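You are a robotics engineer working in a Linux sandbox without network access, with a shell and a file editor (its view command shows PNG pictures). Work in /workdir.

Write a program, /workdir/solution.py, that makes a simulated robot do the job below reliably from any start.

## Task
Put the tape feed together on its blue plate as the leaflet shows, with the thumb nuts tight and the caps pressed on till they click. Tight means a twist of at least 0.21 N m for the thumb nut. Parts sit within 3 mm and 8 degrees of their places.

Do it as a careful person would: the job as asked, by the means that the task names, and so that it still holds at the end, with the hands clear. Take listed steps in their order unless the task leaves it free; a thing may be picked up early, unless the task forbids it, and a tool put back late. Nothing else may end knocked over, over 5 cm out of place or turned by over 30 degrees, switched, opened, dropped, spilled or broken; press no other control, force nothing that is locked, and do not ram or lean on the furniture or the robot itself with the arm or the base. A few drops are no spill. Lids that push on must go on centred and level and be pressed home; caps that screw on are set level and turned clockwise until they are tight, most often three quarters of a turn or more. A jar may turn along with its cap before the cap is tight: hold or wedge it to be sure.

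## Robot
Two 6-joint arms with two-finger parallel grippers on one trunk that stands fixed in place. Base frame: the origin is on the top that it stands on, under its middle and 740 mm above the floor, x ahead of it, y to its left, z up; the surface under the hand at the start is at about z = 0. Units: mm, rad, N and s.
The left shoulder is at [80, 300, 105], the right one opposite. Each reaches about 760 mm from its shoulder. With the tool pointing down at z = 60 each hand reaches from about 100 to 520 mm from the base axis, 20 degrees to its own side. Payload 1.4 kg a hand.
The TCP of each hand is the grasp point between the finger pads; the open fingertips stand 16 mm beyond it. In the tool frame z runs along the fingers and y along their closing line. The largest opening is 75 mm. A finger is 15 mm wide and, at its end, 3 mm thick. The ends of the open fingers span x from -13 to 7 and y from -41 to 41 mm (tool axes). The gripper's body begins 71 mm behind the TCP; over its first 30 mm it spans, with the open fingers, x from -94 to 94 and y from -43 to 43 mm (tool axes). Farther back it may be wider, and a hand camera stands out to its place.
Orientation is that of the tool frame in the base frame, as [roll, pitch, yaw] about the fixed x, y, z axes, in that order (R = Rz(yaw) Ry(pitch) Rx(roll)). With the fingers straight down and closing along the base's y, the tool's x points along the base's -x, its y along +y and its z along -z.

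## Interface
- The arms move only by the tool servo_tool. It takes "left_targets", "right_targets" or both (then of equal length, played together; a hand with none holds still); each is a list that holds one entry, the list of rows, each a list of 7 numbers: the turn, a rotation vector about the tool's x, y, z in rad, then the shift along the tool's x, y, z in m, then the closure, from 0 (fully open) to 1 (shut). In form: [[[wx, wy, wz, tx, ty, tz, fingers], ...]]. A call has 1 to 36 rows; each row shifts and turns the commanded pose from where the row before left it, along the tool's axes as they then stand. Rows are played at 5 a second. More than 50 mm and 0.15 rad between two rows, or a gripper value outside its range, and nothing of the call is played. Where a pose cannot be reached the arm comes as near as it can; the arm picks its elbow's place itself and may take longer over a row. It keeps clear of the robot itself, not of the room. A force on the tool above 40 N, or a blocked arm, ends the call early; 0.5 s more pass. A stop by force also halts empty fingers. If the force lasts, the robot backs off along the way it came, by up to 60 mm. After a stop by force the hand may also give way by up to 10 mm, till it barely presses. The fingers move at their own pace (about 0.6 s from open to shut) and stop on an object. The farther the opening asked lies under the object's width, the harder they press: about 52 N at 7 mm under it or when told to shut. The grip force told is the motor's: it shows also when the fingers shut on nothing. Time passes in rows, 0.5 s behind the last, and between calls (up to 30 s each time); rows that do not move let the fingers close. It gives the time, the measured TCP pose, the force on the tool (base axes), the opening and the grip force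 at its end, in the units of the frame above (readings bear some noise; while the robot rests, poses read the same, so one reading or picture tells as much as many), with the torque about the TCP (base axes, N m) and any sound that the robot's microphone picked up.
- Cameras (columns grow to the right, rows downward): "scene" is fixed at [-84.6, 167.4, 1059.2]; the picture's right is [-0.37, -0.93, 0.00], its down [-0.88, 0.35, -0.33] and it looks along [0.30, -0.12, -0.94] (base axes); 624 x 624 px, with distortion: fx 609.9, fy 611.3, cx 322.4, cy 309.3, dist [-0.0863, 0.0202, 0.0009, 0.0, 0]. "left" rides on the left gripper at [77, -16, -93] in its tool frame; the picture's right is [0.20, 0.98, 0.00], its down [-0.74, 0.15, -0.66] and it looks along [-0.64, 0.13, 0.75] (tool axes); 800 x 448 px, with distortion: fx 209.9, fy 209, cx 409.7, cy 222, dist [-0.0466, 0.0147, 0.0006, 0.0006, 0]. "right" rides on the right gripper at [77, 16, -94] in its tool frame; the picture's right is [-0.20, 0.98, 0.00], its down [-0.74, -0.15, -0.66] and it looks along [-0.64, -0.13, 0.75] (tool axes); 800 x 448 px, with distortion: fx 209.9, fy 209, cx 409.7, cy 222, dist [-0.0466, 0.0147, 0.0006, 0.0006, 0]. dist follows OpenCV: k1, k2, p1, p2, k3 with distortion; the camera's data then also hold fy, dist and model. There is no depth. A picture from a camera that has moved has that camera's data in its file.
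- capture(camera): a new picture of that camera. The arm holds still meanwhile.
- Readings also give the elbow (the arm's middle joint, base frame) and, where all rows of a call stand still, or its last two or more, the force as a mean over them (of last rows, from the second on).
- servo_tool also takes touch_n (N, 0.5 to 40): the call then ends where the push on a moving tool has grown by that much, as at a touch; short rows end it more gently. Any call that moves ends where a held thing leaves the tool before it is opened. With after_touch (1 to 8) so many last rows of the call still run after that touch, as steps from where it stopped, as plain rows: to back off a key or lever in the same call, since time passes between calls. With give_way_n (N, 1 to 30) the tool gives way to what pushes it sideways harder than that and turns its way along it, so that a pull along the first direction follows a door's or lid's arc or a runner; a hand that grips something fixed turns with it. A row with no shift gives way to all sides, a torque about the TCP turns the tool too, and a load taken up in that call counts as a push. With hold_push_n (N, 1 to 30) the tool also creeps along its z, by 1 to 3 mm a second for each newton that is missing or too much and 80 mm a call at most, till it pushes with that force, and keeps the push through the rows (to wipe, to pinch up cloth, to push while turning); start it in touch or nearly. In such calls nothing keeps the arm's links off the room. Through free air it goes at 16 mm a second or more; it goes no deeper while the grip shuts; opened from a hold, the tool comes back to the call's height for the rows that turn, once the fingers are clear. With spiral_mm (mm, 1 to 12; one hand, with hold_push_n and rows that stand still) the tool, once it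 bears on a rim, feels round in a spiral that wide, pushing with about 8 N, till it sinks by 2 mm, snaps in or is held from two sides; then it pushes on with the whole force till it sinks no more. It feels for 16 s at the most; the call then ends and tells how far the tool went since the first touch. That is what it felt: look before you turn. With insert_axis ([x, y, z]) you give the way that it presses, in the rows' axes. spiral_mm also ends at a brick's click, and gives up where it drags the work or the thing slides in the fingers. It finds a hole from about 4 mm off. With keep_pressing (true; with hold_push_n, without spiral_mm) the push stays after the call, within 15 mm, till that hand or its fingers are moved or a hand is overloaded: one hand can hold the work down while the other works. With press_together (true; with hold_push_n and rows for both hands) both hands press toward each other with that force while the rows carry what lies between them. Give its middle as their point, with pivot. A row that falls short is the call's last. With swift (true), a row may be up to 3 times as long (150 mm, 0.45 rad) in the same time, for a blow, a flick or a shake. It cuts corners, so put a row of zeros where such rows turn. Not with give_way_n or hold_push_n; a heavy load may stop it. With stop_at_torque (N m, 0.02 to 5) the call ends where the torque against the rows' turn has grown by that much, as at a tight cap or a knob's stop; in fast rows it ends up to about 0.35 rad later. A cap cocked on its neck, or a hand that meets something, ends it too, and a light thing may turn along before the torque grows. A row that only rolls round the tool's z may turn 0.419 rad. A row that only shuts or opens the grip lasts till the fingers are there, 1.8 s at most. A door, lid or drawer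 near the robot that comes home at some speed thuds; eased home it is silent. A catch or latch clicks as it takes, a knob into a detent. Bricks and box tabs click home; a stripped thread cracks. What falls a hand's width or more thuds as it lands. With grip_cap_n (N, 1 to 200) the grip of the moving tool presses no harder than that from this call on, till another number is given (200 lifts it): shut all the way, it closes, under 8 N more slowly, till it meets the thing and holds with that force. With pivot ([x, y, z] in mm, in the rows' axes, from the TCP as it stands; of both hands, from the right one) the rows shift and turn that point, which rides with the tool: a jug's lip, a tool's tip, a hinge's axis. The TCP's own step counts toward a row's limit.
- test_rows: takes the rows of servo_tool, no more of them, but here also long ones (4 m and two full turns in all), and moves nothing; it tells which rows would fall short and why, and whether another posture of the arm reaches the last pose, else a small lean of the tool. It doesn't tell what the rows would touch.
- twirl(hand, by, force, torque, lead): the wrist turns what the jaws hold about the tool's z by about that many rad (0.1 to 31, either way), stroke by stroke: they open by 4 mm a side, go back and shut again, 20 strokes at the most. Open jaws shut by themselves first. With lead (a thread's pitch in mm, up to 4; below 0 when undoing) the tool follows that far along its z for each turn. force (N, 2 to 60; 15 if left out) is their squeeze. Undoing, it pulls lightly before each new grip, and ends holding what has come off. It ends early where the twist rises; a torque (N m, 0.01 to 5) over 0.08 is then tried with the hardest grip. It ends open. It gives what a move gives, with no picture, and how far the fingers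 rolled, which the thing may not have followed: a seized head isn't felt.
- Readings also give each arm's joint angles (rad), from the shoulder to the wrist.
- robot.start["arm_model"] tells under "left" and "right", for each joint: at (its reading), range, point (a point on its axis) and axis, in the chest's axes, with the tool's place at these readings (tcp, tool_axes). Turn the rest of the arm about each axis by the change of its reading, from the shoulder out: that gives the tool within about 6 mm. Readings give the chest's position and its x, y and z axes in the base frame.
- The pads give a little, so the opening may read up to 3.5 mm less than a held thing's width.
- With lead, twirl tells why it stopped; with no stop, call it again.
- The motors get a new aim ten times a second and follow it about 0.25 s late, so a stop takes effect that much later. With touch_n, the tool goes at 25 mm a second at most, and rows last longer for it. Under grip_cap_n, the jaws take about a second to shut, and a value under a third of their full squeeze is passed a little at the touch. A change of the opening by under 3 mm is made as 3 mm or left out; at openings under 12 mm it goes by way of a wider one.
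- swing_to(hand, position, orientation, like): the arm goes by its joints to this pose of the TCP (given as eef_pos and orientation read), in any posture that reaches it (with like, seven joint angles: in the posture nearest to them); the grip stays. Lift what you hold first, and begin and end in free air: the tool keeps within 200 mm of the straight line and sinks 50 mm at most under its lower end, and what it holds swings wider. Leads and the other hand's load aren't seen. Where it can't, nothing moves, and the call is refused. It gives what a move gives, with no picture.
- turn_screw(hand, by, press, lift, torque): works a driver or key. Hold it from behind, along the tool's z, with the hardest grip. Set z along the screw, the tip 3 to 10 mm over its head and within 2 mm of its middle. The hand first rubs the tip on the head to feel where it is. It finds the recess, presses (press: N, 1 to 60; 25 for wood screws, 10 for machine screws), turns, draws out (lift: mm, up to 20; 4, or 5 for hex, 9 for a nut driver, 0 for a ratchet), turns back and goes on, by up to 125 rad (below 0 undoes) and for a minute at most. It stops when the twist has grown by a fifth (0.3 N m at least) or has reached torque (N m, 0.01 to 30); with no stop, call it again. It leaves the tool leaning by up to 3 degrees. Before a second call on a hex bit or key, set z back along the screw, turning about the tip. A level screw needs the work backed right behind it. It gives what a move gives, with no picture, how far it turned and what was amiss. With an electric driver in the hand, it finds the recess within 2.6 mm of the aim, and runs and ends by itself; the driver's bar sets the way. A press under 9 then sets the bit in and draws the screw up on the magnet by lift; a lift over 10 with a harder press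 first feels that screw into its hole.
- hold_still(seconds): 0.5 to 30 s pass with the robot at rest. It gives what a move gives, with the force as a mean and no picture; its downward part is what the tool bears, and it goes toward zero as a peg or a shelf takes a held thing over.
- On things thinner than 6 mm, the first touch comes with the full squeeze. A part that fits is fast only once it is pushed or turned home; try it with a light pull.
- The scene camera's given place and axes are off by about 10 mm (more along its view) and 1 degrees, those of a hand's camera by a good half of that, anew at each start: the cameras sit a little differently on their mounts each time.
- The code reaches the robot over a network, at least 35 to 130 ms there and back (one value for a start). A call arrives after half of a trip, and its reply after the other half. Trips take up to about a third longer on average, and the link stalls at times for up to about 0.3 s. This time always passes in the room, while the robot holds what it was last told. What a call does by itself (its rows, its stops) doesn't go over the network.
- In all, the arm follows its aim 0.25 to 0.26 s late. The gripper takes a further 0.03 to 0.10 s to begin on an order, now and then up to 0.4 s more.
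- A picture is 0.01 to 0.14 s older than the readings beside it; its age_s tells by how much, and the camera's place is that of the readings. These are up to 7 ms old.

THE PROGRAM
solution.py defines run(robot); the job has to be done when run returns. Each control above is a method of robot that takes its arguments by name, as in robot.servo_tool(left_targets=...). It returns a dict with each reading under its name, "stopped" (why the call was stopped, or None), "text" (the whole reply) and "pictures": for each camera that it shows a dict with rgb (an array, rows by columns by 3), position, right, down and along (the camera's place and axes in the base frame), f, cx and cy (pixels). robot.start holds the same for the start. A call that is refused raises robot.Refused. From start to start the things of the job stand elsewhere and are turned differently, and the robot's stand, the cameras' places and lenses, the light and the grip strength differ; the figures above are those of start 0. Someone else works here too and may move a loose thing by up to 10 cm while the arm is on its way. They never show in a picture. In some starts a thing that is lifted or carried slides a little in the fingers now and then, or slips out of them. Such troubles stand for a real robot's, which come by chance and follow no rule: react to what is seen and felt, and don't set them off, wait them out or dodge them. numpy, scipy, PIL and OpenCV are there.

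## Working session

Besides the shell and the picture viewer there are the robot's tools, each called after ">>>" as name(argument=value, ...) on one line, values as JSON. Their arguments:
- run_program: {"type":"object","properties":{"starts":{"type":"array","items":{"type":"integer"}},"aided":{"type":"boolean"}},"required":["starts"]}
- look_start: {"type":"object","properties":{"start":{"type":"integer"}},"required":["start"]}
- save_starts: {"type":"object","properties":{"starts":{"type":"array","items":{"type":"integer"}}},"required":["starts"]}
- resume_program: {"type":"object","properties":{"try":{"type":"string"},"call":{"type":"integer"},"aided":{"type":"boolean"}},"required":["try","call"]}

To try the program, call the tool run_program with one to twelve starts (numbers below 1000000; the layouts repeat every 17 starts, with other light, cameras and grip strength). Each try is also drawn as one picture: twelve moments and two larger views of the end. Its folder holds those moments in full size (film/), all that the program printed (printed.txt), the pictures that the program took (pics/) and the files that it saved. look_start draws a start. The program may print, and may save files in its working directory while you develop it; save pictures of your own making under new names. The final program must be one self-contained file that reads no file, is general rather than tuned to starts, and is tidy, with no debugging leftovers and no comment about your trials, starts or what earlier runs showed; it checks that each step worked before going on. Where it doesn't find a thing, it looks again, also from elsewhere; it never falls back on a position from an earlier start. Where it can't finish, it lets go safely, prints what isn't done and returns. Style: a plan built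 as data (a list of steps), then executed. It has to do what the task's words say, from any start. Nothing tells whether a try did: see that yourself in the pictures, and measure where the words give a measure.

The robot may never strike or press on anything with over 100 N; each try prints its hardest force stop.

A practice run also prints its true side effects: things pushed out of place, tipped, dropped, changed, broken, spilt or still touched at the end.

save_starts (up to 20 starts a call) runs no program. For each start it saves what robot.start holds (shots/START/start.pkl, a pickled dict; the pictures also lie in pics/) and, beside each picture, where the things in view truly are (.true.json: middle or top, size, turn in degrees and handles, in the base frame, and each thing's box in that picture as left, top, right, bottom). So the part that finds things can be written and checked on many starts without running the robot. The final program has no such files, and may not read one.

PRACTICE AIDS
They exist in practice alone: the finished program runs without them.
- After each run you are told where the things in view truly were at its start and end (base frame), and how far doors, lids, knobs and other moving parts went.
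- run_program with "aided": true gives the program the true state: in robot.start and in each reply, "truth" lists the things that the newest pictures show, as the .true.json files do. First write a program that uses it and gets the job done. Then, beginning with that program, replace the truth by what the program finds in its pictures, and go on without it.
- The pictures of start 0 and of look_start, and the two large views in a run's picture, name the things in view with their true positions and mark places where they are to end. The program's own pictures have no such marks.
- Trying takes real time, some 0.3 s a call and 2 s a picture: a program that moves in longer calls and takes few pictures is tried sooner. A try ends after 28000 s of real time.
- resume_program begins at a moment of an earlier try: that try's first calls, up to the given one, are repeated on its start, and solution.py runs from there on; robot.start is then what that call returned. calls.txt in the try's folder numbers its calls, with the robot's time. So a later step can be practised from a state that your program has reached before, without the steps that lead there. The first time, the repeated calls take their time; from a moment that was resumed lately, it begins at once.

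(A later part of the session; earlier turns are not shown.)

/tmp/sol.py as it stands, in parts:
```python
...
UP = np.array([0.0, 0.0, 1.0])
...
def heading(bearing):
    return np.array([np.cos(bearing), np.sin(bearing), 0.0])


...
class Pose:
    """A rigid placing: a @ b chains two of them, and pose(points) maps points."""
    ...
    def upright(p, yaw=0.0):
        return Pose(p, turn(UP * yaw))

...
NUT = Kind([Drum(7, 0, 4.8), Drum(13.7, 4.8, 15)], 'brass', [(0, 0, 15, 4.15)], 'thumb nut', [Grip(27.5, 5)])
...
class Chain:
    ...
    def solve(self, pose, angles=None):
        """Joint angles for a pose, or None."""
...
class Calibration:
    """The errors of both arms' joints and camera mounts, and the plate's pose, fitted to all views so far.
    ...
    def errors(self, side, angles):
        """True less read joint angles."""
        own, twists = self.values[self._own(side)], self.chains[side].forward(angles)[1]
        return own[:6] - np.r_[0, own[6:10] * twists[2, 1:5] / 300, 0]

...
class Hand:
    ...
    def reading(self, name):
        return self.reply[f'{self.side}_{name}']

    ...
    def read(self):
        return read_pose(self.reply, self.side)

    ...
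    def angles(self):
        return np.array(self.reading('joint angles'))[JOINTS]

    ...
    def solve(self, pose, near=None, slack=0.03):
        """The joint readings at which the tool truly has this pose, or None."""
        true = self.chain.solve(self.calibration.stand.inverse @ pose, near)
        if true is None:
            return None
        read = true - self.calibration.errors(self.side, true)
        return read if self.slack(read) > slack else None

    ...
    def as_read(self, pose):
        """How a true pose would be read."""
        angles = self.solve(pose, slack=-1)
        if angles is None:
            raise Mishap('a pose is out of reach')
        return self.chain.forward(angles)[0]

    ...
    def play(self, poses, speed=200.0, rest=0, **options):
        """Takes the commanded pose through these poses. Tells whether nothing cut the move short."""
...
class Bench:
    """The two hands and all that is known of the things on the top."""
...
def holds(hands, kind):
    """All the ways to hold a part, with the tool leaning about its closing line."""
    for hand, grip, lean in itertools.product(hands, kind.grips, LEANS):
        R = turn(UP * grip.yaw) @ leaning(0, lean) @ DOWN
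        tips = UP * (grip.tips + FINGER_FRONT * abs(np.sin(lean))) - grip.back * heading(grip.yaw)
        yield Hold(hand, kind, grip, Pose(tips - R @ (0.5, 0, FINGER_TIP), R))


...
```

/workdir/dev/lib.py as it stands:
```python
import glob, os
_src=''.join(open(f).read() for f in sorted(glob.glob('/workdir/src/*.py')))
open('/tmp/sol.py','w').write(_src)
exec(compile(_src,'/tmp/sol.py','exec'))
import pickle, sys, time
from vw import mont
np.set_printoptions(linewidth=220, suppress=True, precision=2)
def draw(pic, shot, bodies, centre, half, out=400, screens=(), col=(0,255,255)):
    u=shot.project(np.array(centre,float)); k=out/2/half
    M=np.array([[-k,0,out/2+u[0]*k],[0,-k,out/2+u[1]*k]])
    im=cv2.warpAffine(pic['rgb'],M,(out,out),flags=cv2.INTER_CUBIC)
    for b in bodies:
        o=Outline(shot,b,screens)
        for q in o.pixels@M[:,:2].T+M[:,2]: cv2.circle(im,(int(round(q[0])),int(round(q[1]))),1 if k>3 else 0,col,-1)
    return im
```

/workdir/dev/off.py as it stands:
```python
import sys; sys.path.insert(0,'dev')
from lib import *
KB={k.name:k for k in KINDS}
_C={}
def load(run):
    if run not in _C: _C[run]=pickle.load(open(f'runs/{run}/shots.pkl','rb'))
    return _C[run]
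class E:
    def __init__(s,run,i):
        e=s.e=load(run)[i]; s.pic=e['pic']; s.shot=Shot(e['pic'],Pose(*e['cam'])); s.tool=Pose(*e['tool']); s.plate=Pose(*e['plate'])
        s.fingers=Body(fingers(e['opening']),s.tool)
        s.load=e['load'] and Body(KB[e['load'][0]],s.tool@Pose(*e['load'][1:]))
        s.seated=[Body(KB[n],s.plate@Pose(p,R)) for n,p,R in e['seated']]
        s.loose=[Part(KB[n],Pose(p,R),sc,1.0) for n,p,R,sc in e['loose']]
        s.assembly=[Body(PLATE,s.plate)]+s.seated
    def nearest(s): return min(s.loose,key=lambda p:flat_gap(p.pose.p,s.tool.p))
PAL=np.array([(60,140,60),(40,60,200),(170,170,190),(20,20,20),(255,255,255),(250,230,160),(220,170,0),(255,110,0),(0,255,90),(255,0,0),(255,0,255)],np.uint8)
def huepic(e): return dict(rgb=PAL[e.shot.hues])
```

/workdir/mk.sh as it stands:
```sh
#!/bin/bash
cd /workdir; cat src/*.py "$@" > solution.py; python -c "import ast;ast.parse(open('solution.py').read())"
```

View /workdir/v/a.png

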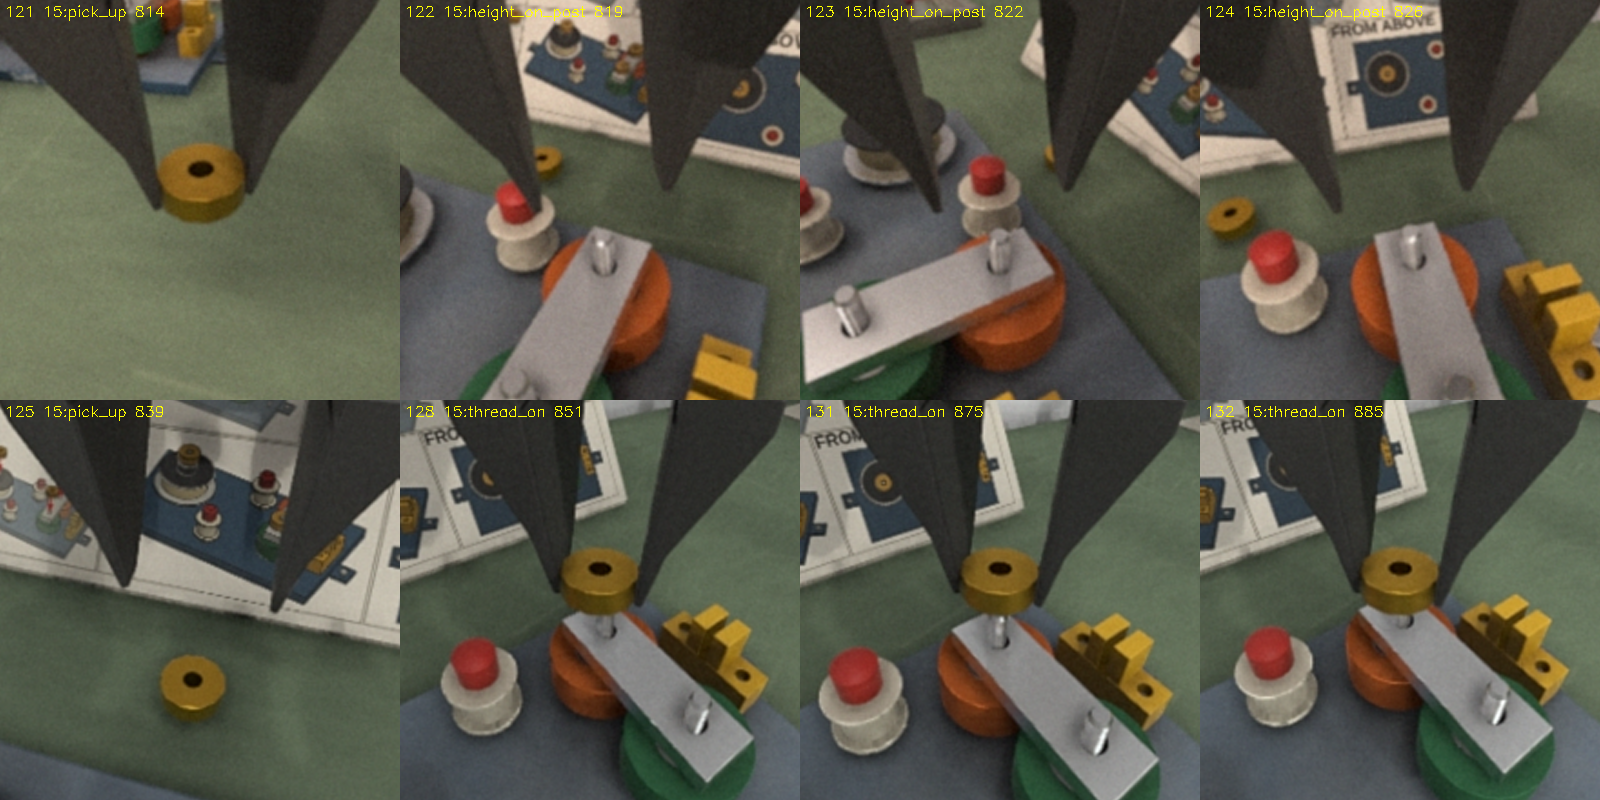

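```bash
cd /workdir; cat > /tmp/v1.py <<'E'
import sys; sys.path.insert(0,'dev')
from off import *
st=pickle.load(open('shots/8/start.pkl','rb'))
for run,idx in (('023_start8',range(125,138)),('023_start13',range(124,134))):
    st=pickle.load(open('shots/%s/start.pkl'%run.split('start')[1],'rb'))
    c=pickle.load(open(f'runs/{run}/cal.pkl','rb')); cal=Calibration(st,Pose(*c['first'])); cal.values=c['values']
    print(cal.chains['left'].limits.T)
    L=load(run)
    for i in idx:
        if i>=len(L): break
        e=L[i]; s=e['side']; print(i,e['tag'][:14],s,e['angles'],'err',cal.errors(s,e['angles']).round(3)*57.3,e['reply'][s+'_force'],e['reply'][s+'_wrist_torque'])
E
python /tmp/v1.py; awk '/STEP 16/,/END/' runs/023_start13/log.txt | cut -c1-200 | sed 's/^ *//; s/  */ /g' | grep -v "^[0-9]* shot" | sed -n '1p;2p;9,26p'
```

```text
[[-2.58 -1.54  0.03 -1.54  0.03 -2.06]
 [ 3.02  2.06  3.05  1.54  3.11  2.06]]
125 15:pick_up left [0.52 0.82 0.83 1.18 1.62 0.56] err [-1.95  1.15 -0.29  5.21  3.32 -0.46] [-5.6, 2.0, -1.9] [0.02, 0.01, -0.03]
126 15:pick_up left [0.53 0.81 1.05 1.   1.63 0.54] err [-1.95  1.15 -0.29  5.21  3.32 -0.46] [5.7, -2.8, -0.2] [-0.04, 0.05, 0.01]
127 15:pick_up left [0.53 0.8  0.88 1.13 1.63 0.54] err [-1.95  1.15 -0.29  5.21  3.32 -0.46] [-5.5, 3.2, -2.4] [0.01, -0.04, 0.01]
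128 15:thread_on left [ 0.81  0.82  0.71  1.37  1.49 -0.  ] err [-1.95  1.15 -0.29  5.21  3.32 -0.46] [1.7, -2.3, 0.5] [0.02, 0.01, 0.05]
129 15:thread_on left [0.81 0.82 0.73 1.34 1.49 0.01] err [-1.95  1.15 -0.29  5.21  3.32 -0.46] [-5.3, 5.1, -2.3] [-0.08, -0.02, 0.05]
130 15:thread_on left [0.81 0.81 0.75 1.24 1.5  0.  ] err [-1.95  1.15 -0.29  5.21  3.32 -0.46] [-3.9, 4.4, -2.7] [-0.02, -0.05, 0.01]
131 15:thread_on left [0.81 0.81 0.74 1.29 1.5  0.  ] err [-1.95  1.15 -0.29  5.21  3.32 -0.46] [-4.1, 4.2, -1.6] [0.0, -0.09, 0.02]
132 15:thread_on left [0.81 0.82 0.72 1.35 1.5  0.  ] err [-1.95  1.15 -0.29  5.21  3.32 -0.46] [-5.3, 4.0, -2.6] [-0.03, -0.02, 0.02]
133 15:bias left [0.81 0.79 0.85 1.2  1.5  0.01] err [-1.95  1.15 -0.29  5.21  3.32 -0.46] [3.5, -5.7, 7.2] [0.19, 0.21, 0.0]
134 15:height_on_p left [0.8  0.82 0.67 1.32 1.51 0.07] err [-1.95  1.15 -0.29  5.21  3.32 -0.46] [-1.1, 0.7, -0.9] [0.06, 0.04, 0.03]
135 15:height_on_p left [0.8  0.82 0.68 1.31 1.51 0.06] err [-1.95  1.15 -0.29  5.21  3.32 -0.46] [-2.9, 3.0, -0.1] [0.05, -0.01, 0.05]
136 15:height_on_p left [0.8  0.82 0.68 1.31 1.51 0.07] err [-1.95  1.15 -0.29  5.21  3.32 -0.46] [0.1, -0.1, -1.1] [0.04, 0.0, 0.04]
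137 15:height_on_p left [0.8  0.83 0.67 1.32 1.51 0.06] err [-1.95  1.15 -0.29  5.21  3.32 -0.46] [0.4, -0.5, -1.0] [0.08, -0.01, 0.05]
[[-2.58 -1.54  0.03 -1.54  0.03 -2.06]
 [ 3.02  2.06  3.05  1.54  3.11  2.06]]
124 16:pick_up left [ 0.42  0.87  0.8   1.2   1.51 -0.17] err [ 2.23  1.49 -1.03 -3.72 -2.06 -2.01] [-1.5, 0.4, 0.7] [0.0, 0.04, 0.01]
125 16:pick_up left [ 0.44  0.89  0.94  1.05  1.49 -0.23] err [ 2.23  1.49 -1.03 -3.72 -2.06 -2.01] [-0.5, -0.1, 0.9] [0.0, 0.05, -0.03]
126 16:pick_up left [ 0.45  0.91  0.76  1.18  1.49 -0.23] err [ 2.23  1.49 -1.09 -3.72 -2.06 -2.01] [-0.6, 0.1, -1.6] [-0.04, -0.05, 0.0]
127 16:thread_on left [0.87 0.55 1.22 1.11 1.6  0.06] err [ 2.23  1.43 -1.03 -3.72 -2.06 -2.01] [3.1, -3.2, 0.4] [0.0, 0.09, 0.03]
128 16:bias left [0.87 0.54 1.31 1.01 1.6  0.04] err [ 2.23  1.43 -1.09 -3.72 -2.06 -2.01] [4.1, -3.7, 3.5] [0.15, 0.09, -0.05]
129 16:height_on_p left [0.87 0.59 1.11 1.49 1.44 0.04] err [ 2.23  1.38 -1.03 -3.78 -2.06 -2.01] [0.9, -1.0, -1.1] [0.04, -0.01, 0.03]
130 16:height_on_p left [0.87 0.53 1.21 1.13 1.57 0.04] err [ 2.23  1.43 -1.03 -3.72 -2.06 -2.01] [3.4, -3.1, 1.3] [0.01, 0.04, -0.05]
131 16:height_on_p left [0.87 0.53 1.22 1.11 1.63 0.14] err [ 2.23  1.43 -1.09 -3.72 -2.06 -2.01] [2.9, -3.9, 1.2] [0.04, 0.02, 0.05]
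1017 STEP 16 thumb nut on the near axle
1024 allowed_move -> cost 4.8 left lean 0.36 grip(27.5,0) from [518.3 54.8 -0.7] yaw -0.76 score 0.99 to [339.5 -61.1 54.6] yaw -0.91 final True
1041 fit plate sup 0.83 col 0.92 sh 0.31 moved [-1.8 -0.6 0.1 0.1 -0. -0.2]
1051 lower -> 0.45
1051 thread_on -> [337.6 -61.4 54.5] yaw -0.90
1051 bias thumb_nut left 0.71 0.97 8.86 refit 0.77 0.90 8.77 sup 0.95 0.86
1054 . 11 p [-24.4 -62.2 82.7] yaw -2.15 lag [ 1. 0.5 -0.6] F [-7.5, 2.8, -5.2] T [0.05, -0.16, 0.03] op 26.5 51.0
1055 . 1 p [-15.9 -63.7 84.6] yaw -2.18 lag [ 9.4 -1.1 0.8] F [0.4, -1.0, 2.3] T [-0.01, 0.05, 0.02] op 45.6 0.0
1058 . 11 p [-15.8 -73.1 91.6] yaw 0.36 lag [17.7 -4.7 0.9] F [-2.2, 4.6, -0.6] T [-0.02, 0.07, -0.03] op 45.6 0.1
1058 . 2 p [-39.7 -64.9 79.9] yaw 0.39 lag [11.9 -0.7 -3.7] F [3.1, -4.9, 1.0] T [0.04, -0.01, -0.01] op 45.6 0.1
1059 . 1 p [-34.7 -69. 85.2] yaw 0.37 lag [11.1 -0.8 -3.8] F [2.2, -2.8, 0.0] T [0.01, -0.03, 0.03] op 45.6 0.0
1060 . 1 p [-34.7 -68.1 85.6] yaw 0.36 lag [11. 0.1 -3.4] F [-3.4, 5.4, 0.1] T [-0.01, -0.04, 0.05] op 26.5 41.6
1060 take_hold off [-5. -5.1 -7.2] op 26.5 41.6
1065 . 21 p [-22.9 -59.3 83.9] yaw -2.15 lag [2.5 3.5 1. ] F [-6.2, 3.9, 0.5] T [0.12, 0.06, 0.05] op 26.5 50.8
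1067 >> None ['left hand out of reach, approached as far as the arm can: row 1 (row 1: joint 4 at its end (1 is at the shoulder); short by 0.0 mm and 0.052 rad)']
1067 . 1 p [-23.1 -58.4 84.1] yaw -2.16 lag [0. 0. 0.] F [-2.8, 2.2, -2.0] T [-0.02, 0.02, -0.06] op 45.6 0.1
1069 . 10 p [-16.3 -75.3 90.6] yaw 0.30 lag [17.2 -6.9 0.3] F [-0.5, 6.1, -0.7] T [-0.03, 0.09, -0.08] op 45.6 0.4
1070 . 2 p [-39.2 -69.1 80. ] yaw 0.39 lag [11.8 -7.1 -4. ] F [3.5, -4.1, 0.3] T [0.0, -0.01, -0.03] op 45.6 0.1
1071 . 1 p [-37.6 -68. 85.5] yaw 0.37 lag [ 8. -6.2 -3.2] F [3.7, -4.3, 1.8] T [-0.01, 0.03, 0.04] op 45.6 0.0
1072 . 1 p [-34. -68.4 85.1] yaw 0.35 lag [ 7.6 -5.8 -2.9] F [1.1, -3.4, 0.6] T [0.0, 0.08, 0.05] op 45.6 0.0
```

```bash
cd /workdir; cat > dev/e6.py <<'E'

def run(robot):
    import pickle
    np.set_printoptions(linewidth=220, suppress=True, precision=1)
    f=open('log.txt','w')
    bench=Bench(robot); c=pickle.load(open('/workdir/runs/023_start8/cal.pkl','rb')); bench.calibration.values=c['values']
    hand=bench.hands[0]
    def show(tag):
        q=hand.chain.solve(hand.command,hand.angles)
        print(tag,'q',hand.angles.round(2).tolist(),'dq mrad',((hand.angles-q)*1000).round(),'lag',hand.read.p-hand.command.p,'F',hand.reading('force'),'T',hand.reading('wrist_torque'),[l[:90] for l in hand.reply['text'].split('\n') if 'reach' in l or 'stopped' in l],file=f,flush=True)
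    hold=[h for h in holds([hand],NUT) if abs(h.lean-0.24)<0.01][0]
    P=Pose.upright(hand.base+450*heading(0.0)+UP*62,0.0)
    def tool(a): return P@Pose.upright((0,0,0),a)@hold.tool
    hand.play([hand.as_read(tool(0))]); show('arrive')
    hand.play([],rest=5); show('rest')
    def sweep(a,b,stride,**o): hand.play([hand.as_read(tool(x)) for x in np.linspace(a,b,int(abs(b-a)/stride)+2)[1:]],**o)
    sweep(0,-1.2,0.13); show('low')
    hand.play([],rest=5); show('rest')
    sweep(-1.2,1.2,0.26,swift=True); show('high swift')
    hand.play([],rest=1); show('rest1')
    hand.play([],rest=5); show('rest5')
    sweep(1.2,-1.2,0.13); show('low')
    sweep(-1.2,1.2,0.13); show('high slow')
    hand.play([],rest=5); show('rest5')
    for a,b in ((1.2,0.4),(0.4,-0.4),(-0.4,-1.2),(-1.2,-0.4),(-0.4,0.4),(0.4,1.2)):
        sweep(a,b,0.13); show('to %.1f'%b)
E
./mk.sh dev/e6.py
```

```text
(no output)
```

>>> resume_program(try="023_start8", call=0)

```text
refused: call: 1 to 824 in that try
```

```bash
cd /workdir; wc -l src/*.py; cat mk.sh; ls runs | tail -20
```

```text
  235 src/a_geometry.py
  105 src/b_kit.py
  307 src/c_vision.py
  137 src/d_model.py
  207 src/e_hand.py
  164 src/f_bench.py
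  173 src/g_plan.py
  254 src/h_steps.py
  129 src/i_run.py
 1711 total
#!/bin/bash
cd /workdir; cat src/*.py "$@" > solution.py; python -c "import ast;ast.parse(open('solution.py').read())"
018_start3
019_start0
020_start10
020_start11
020_start12
020_start4
021_start1
021_start2
021_start5
021_start6
022_start1
022_start2
023_start13
023_start14
023_start15
023_start16
023_start2
023_start7
023_start8
023_start9
```

```bash
cd /workdir; cat src/a_geometry.py src/b_kit.py src/e_hand.py
```

```text
"""Puts the tape feed together on its blue plate, in the order of the leaflet.

Lengths are in mm and angles in rad. Things are found by fitting their outlines to the pictures.
The plate, whose shape is known, serves to work out where each hand truly is.
"""
import itertools
from dataclasses import dataclass, field
from functools import cache, cached_property

import cv2
import numpy as np

UP = np.array([0.0, 0.0, 1.0])
AMPLE = 20.0


# ---------------------------------------------------------------- poses and shapes

def turn(vector):
    """Rotation matrix of a rotation vector."""
    return cv2.Rodrigues(np.asarray(vector, float))[0]


def turn_vector(R):
    """Rotation vector of a rotation matrix."""
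    axis = np.array([R[2, 1] - R[1, 2], R[0, 2] - R[2, 0], R[1, 0] - R[0, 1]]) / 2
    sine, cosine = np.linalg.norm(axis), (np.trace(R) - 1) / 2
    if cosine < -0.99:
        return cv2.Rodrigues(R)[0].ravel()
    return axis * (np.arctan2(sine, cosine) / sine if sine > 1e-9 else 1.0)


def turn_onto(a, b):
    """The shortest rotation that takes the unit vector a to the unit vector b."""
    axis = np.cross(a, b)
    sine = np.linalg.norm(axis)
    return turn(axis / sine * np.arctan2(sine, a @ b)) if sine > 1e-9 else np.eye(3)


def wrap(angle, period=2 * np.pi):
    return (angle + period / 2) % period - period / 2


def unit(v):
    return v / np.maximum(np.linalg.norm(v, axis=-1, keepdims=True), 1e-9)


def heading(bearing):
    return np.array([np.cos(bearing), np.sin(bearing), 0.0])


def flat_gap(a, b):
    """Distance between two points as seen from above."""
    return float(np.hypot(a[0] - b[0], a[1] - b[1]))


class Pose:
    """A rigid placing: a @ b chains two of them, and pose(points) maps points."""

    def __init__(self, p=(0, 0, 0), R=None):
        self.p = np.array(p, float)
        self.R = np.eye(3) if R is None else R

    @staticmethod
    def upright(p, yaw=0.0):
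        return Pose(p, turn(UP * yaw))

    def __call__(self, points):
        return np.asarray(points, float) @ self.R.T + self.p

    def __matmul__(self, other):
        return Pose(self(other.p), self.R @ other.R)

    @property
    def inverse(self):
        return Pose(-self.p @ self.R, self.R.T)

    @property
    def yaw(self):
        return float(np.arctan2(-self.R[0, 1], self.R[1, 1]))

    @property
    def tilt(self):
        return float(np.arccos(np.clip(self.R[2, 2], -1, 1)))

    def shifted(self, by):
        return Pose(self.p + by, self.R)

    def nudged(self, twist):
        """Shifted by twist[:3] and turned by twist[3:] about its own origin, in the outer axes."""
        return Pose(self.p + twist[:3], turn(twist[3:]) @ self.R)

    def twist_to(self, other):
        return np.r_[other.p - self.p, turn_vector(other.R @ self.R.T)]


def segment(a, b, step):
    """Points and tangents along a straight edge."""
    a, b = np.array(a, float), np.array(b, float)
    count = max(1, int(np.linalg.norm(b - a) / step))
    points = a + (b - a) * ((np.arange(count) + 0.5) / count)[:, None]
    return points, np.tile(unit(b - a), (count, 1))


def circle(x, y, z, r, step):
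    """Points and tangents round a level circle."""
    count = max(10, int(2 * np.pi * r / step))
    angle = np.arange(count) * 2 * np.pi / count
    c, s = np.cos(angle), np.sin(angle)
    return np.c_[x + r * c, y + r * s, np.full(count, z)], np.c_[-s, c, np.zeros(count)]


@dataclass(frozen=True)
class Drum:
    """An upright cylinder."""
    r: float
    z0: float
    z1: float
    x: float = 0.0
    y: float = 0.0

    def distance(self, points):
        radial = np.hypot(points[:, 0] - self.x, points[:, 1] - self.y) - self.r
        axial = np.maximum(self.z0 - points[:, 2], points[:, 2] - self.z1)
        return np.hypot(np.maximum(radial, 0), np.maximum(axial, 0)) + np.minimum(np.maximum(radial, axial), 0)

    def cuts(self, eye, points, swell):
        """Which of the lines from the eye to the points pass through it."""
        o, d = eye[:2] - (self.x, self.y), points - eye + 1e-9
        a, b = (d[:, :2] ** 2).sum(1), d[:, :2] @ o
        square = b * b - a * (o @ o - (self.r + swell) ** 2)
        root = np.sqrt(np.maximum(square, 0))
        ends = (np.array([[self.z0 - swell], [self.z1 + swell]]) - eye[2]) / d[:, 2]
        enter = np.maximum(np.maximum((-b - root) / a, ends.min(0)), 0)
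        leave = np.minimum(np.minimum((root - b) / a, ends.max(0)), 1)
        return (square > 0) & (enter < leave)

    def edges(self, eye, step):
        found = [circle(self.x, self.y, z, self.r, step) for z in (self.z0, self.z1)]
        away = flat_gap(eye, (self.x, self.y))
        if away > self.r and self.z1 - self.z0 > 5:
            for sign in (-1, 1):
                angle = np.arctan2(eye[1] - self.y, eye[0] - self.x) + sign * np.arccos(self.r / away)
                x, y = self.x + self.r * np.cos(angle), self.y + self.r * np.sin(angle)
                found.append(segment((x, y, self.z0), (x, y, self.z1), step * 1.5))
        return found


class Prism:
    """A convex solid between two level rectangles, each given as (x0, x1, y0, y1, z)."""

    def __init__(self, one, other):
        self.corners = np.array([[(x0, y0, z), (x1, y0, z), (x1, y1, z), (x0, y1, z)]
                                 for x0, x1, y0, y1, z in (one, other)], float)
        a, b = self.corners
        self.z1 = max(one[4], other[4])
        normals = np.vstack([np.cross(np.roll(a, -1, 0) - a, b - a), UP, UP])
        anchors = np.vstack([a, a[0], b[0]])
        inward = ((self.corners.mean((0, 1)) - anchors) * normals).sum(1) > 0
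        self.normals = unit(np.where(inward[:, None], -normals, normals))
        self.offsets = (self.normals * anchors).sum(1)

    def distance(self, points):
        return (points @ self.normals.T - self.offsets).max(1)

    def cuts(self, eye, points, swell):
        """Which of the lines from the eye to the points pass through it."""
        rate = (points - eye) @ self.normals.T + 1e-9
        meet = (self.offsets + swell - self.normals @ eye) / rate
        return np.where(rate < 0, meet, 0).max(1) < np.minimum(np.where(rate > 0, meet, 1).min(1), 1)

    def edges(self, eye, step):
        a, b = self.corners
        return [segment(p, q, step) for i in range(4)
                for p, q in ((a[i - 1], a[i]), (b[i - 1], b[i]), (a[i], b[i]))]


def block(x0, x1, y0, y1, z0, z1):
    return Prism((x0, x1, y0, y1, z0), (x0, x1, y0, y1, z1))


@dataclass(eq=False)
class Shape:
    """Solids in their own frame, the colours they may show and the circles (x, y, z, r) drawn on them."""
    solids: list
    hues: str = 'black'
    marks: list = field(default_factory=list)

    @cached_property
    def points(self):
        return self.edges(np.zeros(3), 7)[0]

    @cached_property
    def bounds(self):
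        return self.points.min(0), self.points.max(0)

    @property
    def height(self):
        return self.bounds[1][2]

    def cuts(self, eye, points, swell):
        return np.any([solid.cuts(eye, points, swell) for solid in self.solids], axis=0)

    def edges(self, eye, step):
        found = [edge for solid in self.solids for edge in solid.edges(eye, step)]
        found += [circle(*mark, step) for mark in self.marks]
        return np.vstack([edge[0] for edge in found]), np.vstack([edge[1] for edge in found])


@dataclass(eq=False)
class Body:
    """A shape that stands somewhere."""
    shape: Shape
    pose: Pose

    @property
    def points(self):
        return self.pose(self.shape.points)

    @property
    def middle(self):
        return self.pose(UP * self.shape.height / 2)

    def gap(self, points, floor):
        """How near the nearest of the points comes to those of its solids that rise above the floor."""
        local, (low, high) = self.pose.inverse(points), self.shape.bounds
        local = local[((local > low - AMPLE) & (local < high + AMPLE)).all(1)]
        solids = [solid for solid in self.shape.solids if len(local) and self.pose.p[2] + solid.z1 > floor]
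        return min([AMPLE] + [solid.distance(local).min() for solid in solids])

    def cuts(self, eye, points, swell):
        back = self.pose.inverse
        return self.shape.cuts(back(eye), back(points), swell)


# ---------------------------------------------------------------- the kit and the gripper

# Colours as (log red/green, log blue/green, log brightness) against the green top, each with its spread.
HUES = {
    'top': ((0.0, -0.01, -0.15), (0.05, 0.06, 0.6)),
    'blue': ((0.03, 0.30, 0.0), (0.04, 0.06, 0.6)),
    'steel': ((0.12, 0.20, 0.5), (0.03, 0.04, 0.35)),
    'black': ((0.12, 0.19, -0.85), (0.08, 0.09, 0.3)),
    'white': ((0.15, 0.11, 0.6), (0.03, 0.035, 0.35)),
    'cream': ((0.2, -0.02, 0.55), (0.04, 0.06, 0.4)),
    'brass': ((0.3, -0.75, 0.3), (0.13, 0.28, 0.6)),
    'orange': ((0.78, -0.5, 0.4), (0.12, 0.16, 0.5)),
    'green': ((-0.52, -0.18, -0.3), (0.16, 0.08, 0.5)),
    'red': ((1.0, 0.05, 0.2), (0.25, 0.12, 0.5)),
}

DECK = 12.0
SPINDLE, NEAR_GUIDE, FAR_GUIDE = (15.2, 80.75), (-48.25, 18.2), (45.35, -12.0)
NEAR_AXLE, FAR_AXLE, PINS = (-27.1, -66.3), (27.3, -66.3), ((-19.2, -116.7), (19.2, -116.7))
PLATE = Shape([block(-74.9, 74.9, -130, 130, 0, DECK), block(-11.6, 11.6, 130, 152.4, 0, 4.2),
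               block(-11.6, 11.6, -152.4, -130, 0, 4.2), Drum(3.8, DECK, 74.9, *SPINDLE)]
              + [Drum(r, DECK, z, *at) for at in (NEAR_GUIDE, FAR_GUIDE) for r, z in ((8.8, 19.9), (3.8, 53.5))]
              + [Drum(r, DECK, z, *at) for at in (NEAR_AXLE, FAR_AXLE) for r, z in ((6.4, 44.2), (3.8, 70.4))]
              + [Drum(2.8, DECK, 27, *at) for at in PINS], 'blue')


@dataclass(frozen=True)
class Grip:
    """A way to take a part: its width there, the fingertips' height, the hand's turn and how far short of the middle.

    With a skew or a slant the fingers come down that far off square, and turn the part as they shut.
    """
    width: float
    tips: float
    yaw: float = 0.0
    back: float = 0.0
    skew: float = 0.0
    slant: float = 0.0

    @property
    def twist(self):
        """How the part moves as the fingers shut."""
        point = self.tips * UP - self.back * heading(self.yaw)
        return Pose(point, turn(self.skew * UP) @ turn(self.slant * heading(self.yaw))) @ Pose(-point)


@dataclass(eq=False)
class Kind(Shape):
    """A kind of part, with the origin in the middle of its foot."""
    name: str = ''
    grips: list = field(default_factory=list)
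    round: bool = True
    soft: bool = False


WASHER = Kind([Drum(20.05, 0, 8)], 'red', [(0, 0, 8, 4.5)], 'brake washer', [Grip(40, 1.5)], soft=True)
PLATTER = Kind([Drum(38.9, 1.8, 2.4), Drum(11.75, 2.4, 23)], 'steel white', [(0, 0, 23, 4.5)], 'platter', [Grip(24, 7)])
REEL = Kind([Drum(29, 0, 19)], 'cream white', [(0, 0, 19, 15)], 'reel', [Grip(57.5, 4)])
KEEPER = Kind([Drum(35, 0, 3), Drum(11.8, 3, 16)], 'black', [(0, 0, 16, 4.5)], 'keeper', [Grip(23.5, 5.5)])
BUSH = Kind([Drum(11.9, 0, 10)], 'brass', [(0, 0, 10, 7.1)], 'bush', [Grip(24, 2)])
DRIVE_ROLLER, PINCH_ROLLER = (Kind([Drum(25.6, 0, 22)], hue, [(0, 0, 22, 13.7), (0, 0, 22, 7.1)], name, [Grip(51, 5)])
                              for hue, name in (('green', 'drive roller'), ('orange', 'pinch roller')))
BRIDGE = Kind([block(-43.8, 43.8, -13, 13, 9.4, 10)], 'steel white', [(x, 0, 10, 4.6) for x in (-27.1, 27.1)],
              'bridge', [Grip(26, 2), *(Grip(26, 2, 0, 20, 0.35 * way) for way in (0, -1, 1))], round=False)
GUIDE_ROLLER = Kind([Drum(16, 0, 2), Drum(12, 2, 22), Drum(16, 22, 24)], 'white cream steel', [(0, 0, 24, 4.5)],
                    'guide roller', [Grip(32, 1)])
TAPE_GUIDE = Kind([block(-28.2, 28.2, -9, 9, 0, 20), block(-11, -2.3, -9, 9, 20, 40), block(2.3, 11, -9, 9, 20, 40)],
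                  'brass', [(x, 0, 20, 3.6) for x in (-19.2, 19.2)], 'tape guide',
                  [Grip(18, 8), Grip(56.4, 5, np.pi / 2), *(Grip(18, 8, 0, 20, 0.3 * way, 0.22 * way) for way in (0, -1, 1))],
                  round=False)
NUT = Kind([Drum(7, 0, 4.8), Drum(13.7, 4.8, 15)], 'brass', [(0, 0, 15, 4.15)], 'thumb nut', [Grip(27.5, 5)])
CAP = Kind([Drum(8.95, 0, 12.9)], 'red', [], 'cap', [Grip(17.7, 2)])
KINDS = (WASHER, PLATTER, REEL, KEEPER, BUSH, DRIVE_ROLLER, PINCH_ROLLER, BRIDGE, GUIDE_ROLLER, TAPE_GUIDE, NUT, CAP)

# A finger in the tool frame, from its tip up: z, x of its far edge, y of its inner and outer face.
FINGER_LEVELS = ((16, -4.2, 0.1, 2.56), (0, -18.5, 0.16, 5.45), (-11.7, -29.1, 0.94, 7.54),
                 (-32, -47.3, 2.17, 15.97), (-54, -75, 3.3, 25.1), (-71, -94, 3.3, 25.1))
FINGER_FRONT, FINGER_TIP, WIDEST = 7.0, 16.0, 75.0


def fingers(opening):
    """Both fingers in the tool frame."""
    def section(level, sign):
        z, far, inner, outer = level
        return far, FINGER_FRONT, sign * (opening / 2 + inner), sign * (opening / 2 + outer), z
    return Shape([Prism(section(a, sign), section(b, sign))
                  for sign in (-1, 1) for a, b in zip(FINGER_LEVELS, FINGER_LEVELS[1:])])


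@cache
def gripper_points(opening, outward):
    """Points on the fingers, body, camera and wrist of the left (outward 1) or right gripper, in the tool frame."""
    levels, points = np.array(FINGER_LEVELS[::-1]), []
    for z in (16, 12, 7, 1, -6, -13, -21, -30, -39, -48, -58):
        far, inner, outer = (np.interp(z, levels[:, 0], levels[:, i]) for i in (1, 2, 3))
        points += [(x, sign * (opening / 2 + y), z) for x in np.linspace(far, FINGER_FRONT, int((19 - far) / 7))
                   for y in (inner, outer) for sign in (-1, 1)]
    half = max(44, opening / 2 + 26)
    points += itertools.product(range(-96, 17, 14), np.linspace(-half, half, 9), [-70])
    points += itertools.product((-96, -40, 16), (-half, 0, half), [-85])
    points += itertools.product((66, 81, 96), np.array([0, 16, 32]) * -outward, (-82, -100, -116))
    points += [(x, -12 * outward, -95) for x in (25, 38, 52)]
    return np.vstack([points] + [circle(-42, 0, z, 34, 20)[0] for z in (-105, -135, -170, -210)])


# ---------------------------------------------------------------- moving a hand

DOWN = np.diag([-1.0, 1.0, -1.0])
SHOULDER = Shape([block(-35, 56, -33, 33, 68, 125), block(-35, 42, -22, 22, 125, 220)])


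class Mishap(Exception):
    """Something did not work out as it should."""


def leaning(bearing, lean):
    """The turn that swings the fingertips of a hanging tool toward that bearing."""
    return turn(heading(bearing - np.pi / 2) * lean)


def clearance(points, obstacles, floor=-1.0):
    return min(body.gap(points, floor) for body in obstacles)


class Hand:
    """One arm with its gripper and camera. It is given true poses, and commands those that the motors read."""

    def __init__(self, robot, side, calibration):
        self.robot, self.side, self.calibration = robot, side, calibration
        self.chain = calibration.chains[side]
        self.base = self.chain.points[0] * (1, 1, 0)
        self.outward = np.sign(self.base[1])
        self.reply = robot.start
        self.command = self.read
        self.asked = WIDEST
        self.load = None
        self.heard = ''

    def reading(self, name):
        return self.reply[f'{self.side}_{name}']

    @property
    def read(self):
        return read_pose(self.reply, self.side)

    @property
    def angles(self):
        return np.array(self.reading('joint angles'))[JOINTS]

    @property
    def pose(self):
        return self.calibration.tool(self.side, self.read, self.angles)

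    @property
    def push(self):
        """The force with which the tool bears down."""
        return self.reading('force')[2]

    def hanging(self, bearing, radius, height, roll=0.0, lean=0.0):
        """A pose of the tool, told from the arm's base."""
        return Pose(self.base + radius * heading(bearing) + height * UP,
                    leaning(bearing, lean) @ turn(UP * (bearing + roll)) @ DOWN)

    def solve(self, pose, near=None, slack=0.03):
        """The joint readings at which the tool truly has this pose, or None."""
        true = self.chain.solve(self.calibration.stand.inverse @ pose, near)
        if true is None:
            return None
        read = true - self.calibration.errors(self.side, true)
        return read if self.slack(read) > slack else None

    def slack(self, read):
        """How far the joints are from their ends at these readings, both as read and truly."""
        return min(self.chain.slack(read), self.chain.slack(read + self.calibration.errors(self.side, read)) + 0.02)

    def as_read(self, pose):
        """How a true pose would be read."""
        angles = self.solve(pose, slack=-1)
        if angles is None:
            raise Mishap('a pose is out of reach')
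        return self.chain.forward(angles)[0]

    def shoulder(self, angles):
        return Body(SHOULDER, Pose.upright(self.base, angles[0] * self.chain.axes[0, 2]))

    def hull(self, opening):
        return gripper_points(round(opening), self.outward)

    def points(self):
        """Points on the gripper and on what it holds, in the tool frame."""
        return np.vstack([self.hull(self.reading('opening')), self.load.points if self.load else self.hull(self.asked)])

    def play(self, poses, speed=200.0, rest=0, **options):
        """Takes the commanded pose through these poses. Tells whether nothing cut the move short."""
        rows, closure = [], 1 - self.asked / WIDEST
        longest = np.array([speed / 5, 0.3 if options.get('swift') else 0.145])
        for goal in poses:
            count = int((np.linalg.norm(self.command.twist_to(goal).reshape(2, 3), axis=1) / longest).max()) + 1
            for left in range(count, 0, -1):
                shift, spin = self.command.twist_to(goal).reshape(2, 3) @ self.command.R / left
                shift, spin = shift.round(1), spin.round(4)
                rows.append([*spin, *(shift / 1000), closure])
                self.command = self.command @ Pose(shift, turn(spin))
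        rows = np.array(rows + [[0, 0, 0, 0, 0, 0, closure]] * rest).tolist()
        return all(self.call(**{self.side + '_targets': [rows[first:first + 36]]}, **options)
                   for first in range(0, len(rows), 36))

    def call(self, **arguments):
        self.reply = self.robot.servo_tool(**arguments)
        text = self.reply['text']
        self.heard += ''.join(line for line in text.splitlines() if line.startswith('heard'))
        cut = bool(self.reply['stopped']) or 'now the measured' in text or 'out of reach' in text
        if cut:
            self.command = self.read
        if self.load and ('left the tool' in text or self.reading('opening') < 10):
            name, self.load = self.load.shape.name, None
            raise Mishap(f'the {name} slipped out of the fingers')
        return not cut

    def step_to(self, pose, **options):
        """Moves the command by as much as the tool lacks to this pose, so that the arm's lag is made up for."""
        return self.play([self.command.nudged(self.as_read(self.pose).twist_to(self.as_read(pose)))], **options)

    def settle(self, pose, within=1.0, tries=4):
        """Steps toward a pose in free air till the tool is that near it."""
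        for _ in range(tries):
            miss = self.pose.twist_to(pose)
            if np.linalg.norm(miss[:3]) < within and np.linalg.norm(miss[3:]) < 0.015 * within:
                return
            if not self.step_to(pose, speed=60) or np.linalg.norm(self.reading('force')) > 20:
                raise Mishap('the hand met something')

    def rise(self, by):
        """Goes straight up by that much, or as far as the joints allow."""
        poses = (self.pose.shifted(UP * up) for up in np.arange(by, 2, -4))
        pose = next((pose for pose in poses if self.solve(pose, slack=0.015) is not None), None)
        if pose:
            self.step_to(pose, speed=100)

    def grip(self, opening):
        self.asked = float(np.clip(opening, 0, WIDEST))
        self.play([], rest=1)
        return self.reading('opening')

    def lifted(self, pose, height):
        """Joint readings for a pose taken up to that height, leaning outward as far as the wrist needs it."""
        bearing, spot = self.chain.bearing(pose.p), np.r_[pose.p[:2], max(pose.p[2], height)]
        options = (self.solve(Pose(spot, leaning(bearing, lean) @ pose.R), slack=0.06) for lean in np.arange(0, 0.7, 0.08))
        return next((angles for angles in options if angles is not None), None)

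    def routes(self, goal):
        """Ways to a pose, from the lowest up, as joint readings."""
        end = self.solve(goal, slack=0.01)
        if end is None:
            raise Mishap('a pose is out of reach')
        for radius, height in itertools.product((None, 280), (0, 80, 115, 145, 180)):
            stops = [self.lifted(pose, height) for pose in (self.pose, goal) if pose.p[2] < height or radius]
            if radius:
                stops[1:1] = [self.lifted(self.hanging(self.chain.bearing(pose.p), radius, 130), height)
                              for pose in (self.pose, goal)]
            if all(stop is not None for stop in stops):
                stops = [self.angles, *stops, end]
                yield np.vstack([np.linspace(a, b, int(np.abs(b - a).max() / 0.09) + 2)[1:] for a, b in zip(stops, stops[1:])])

    def keeps_clear(self, goal, then):
        """Whether the robot tells that it can go to a pose and on to a second one without meeting itself."""
        route = next(self.routes(goal))[::-3][::-1]
        poses = [self.command, *(self.chain.forward(angles)[0] for angles in route), self.as_read(then)]
        steps = [a.inverse @ b for a, b in zip(poses, poses[1:])]
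        rows = np.array([[*turn_vector(step.R), *(step.p / 1000), 1 - self.asked / WIDEST] for step in steps])
        return 'fall short' not in self.robot.test_rows(**{self.side + '_targets': [rows.tolist()]})['text']

    def travel(self, goal, obstacles):
        """Goes to a pose through free air, by the first way that leaves room enough."""
        points, ways = self.points(), []
        needed = min(14, *(clearance(pose(points), obstacles) - 2 for pose in (self.pose, goal)))
        for route in self.routes(goal):
            swept = [self.calibration.forward(self.side, angles)(points) for angles in route]
            ways.append((clearance(np.vstack(swept), obstacles), route))
            if ways[-1][0] >= needed:
                break
        room, route = max(ways, key=lambda way: way[0])
        if room < min(needed, 4):
            raise Mishap('there is no free way for the hand')
        if not self.play([self.chain.forward(angles)[0] for angles in route]):
            raise Mishap('the hand was stopped on its way')

    def look(self):
        picture = self.robot.capture(camera=self.side)['pictures'][self.side]
        return Shot(picture, self.pose @ self.calibration.mount(self.side))

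    def screens(self):
        """What of the hand's own hides things from its camera."""
        held = [Body(self.load.shape, self.pose @ self.load.pose)] if self.load else []
        return [Body(fingers(self.reading('opening')), self.pose)] + held

    def check_load(self, shot):
        """Finds how the held part sits between the fingers. A soft part's size tells nothing of its distance."""
        kind, tool = self.load.shape, self.pose
        axes = np.kron(np.eye(2), tool.R)
        prior = axes @ stiffness([4, 1, 0.05 if kind.soft else 3], [0.015, 0.04, 0.03]) @ axes.T
        fits = []
        for reach in (6, 20, 45):
            fits.append(best_fit(shot, Body(kind, tool @ self.load.pose), prior, self.screens()[:1], reach))
            if fits[-1].support > 0.75:
                break
        fit = max(fits, key=lambda fit: fit.support)
        if fit.support < 0.55:
            raise Mishap(f'the {kind.name} does not sit in the fingers as it should')
        self.load.pose = tool.inverse @ fit.pose
```

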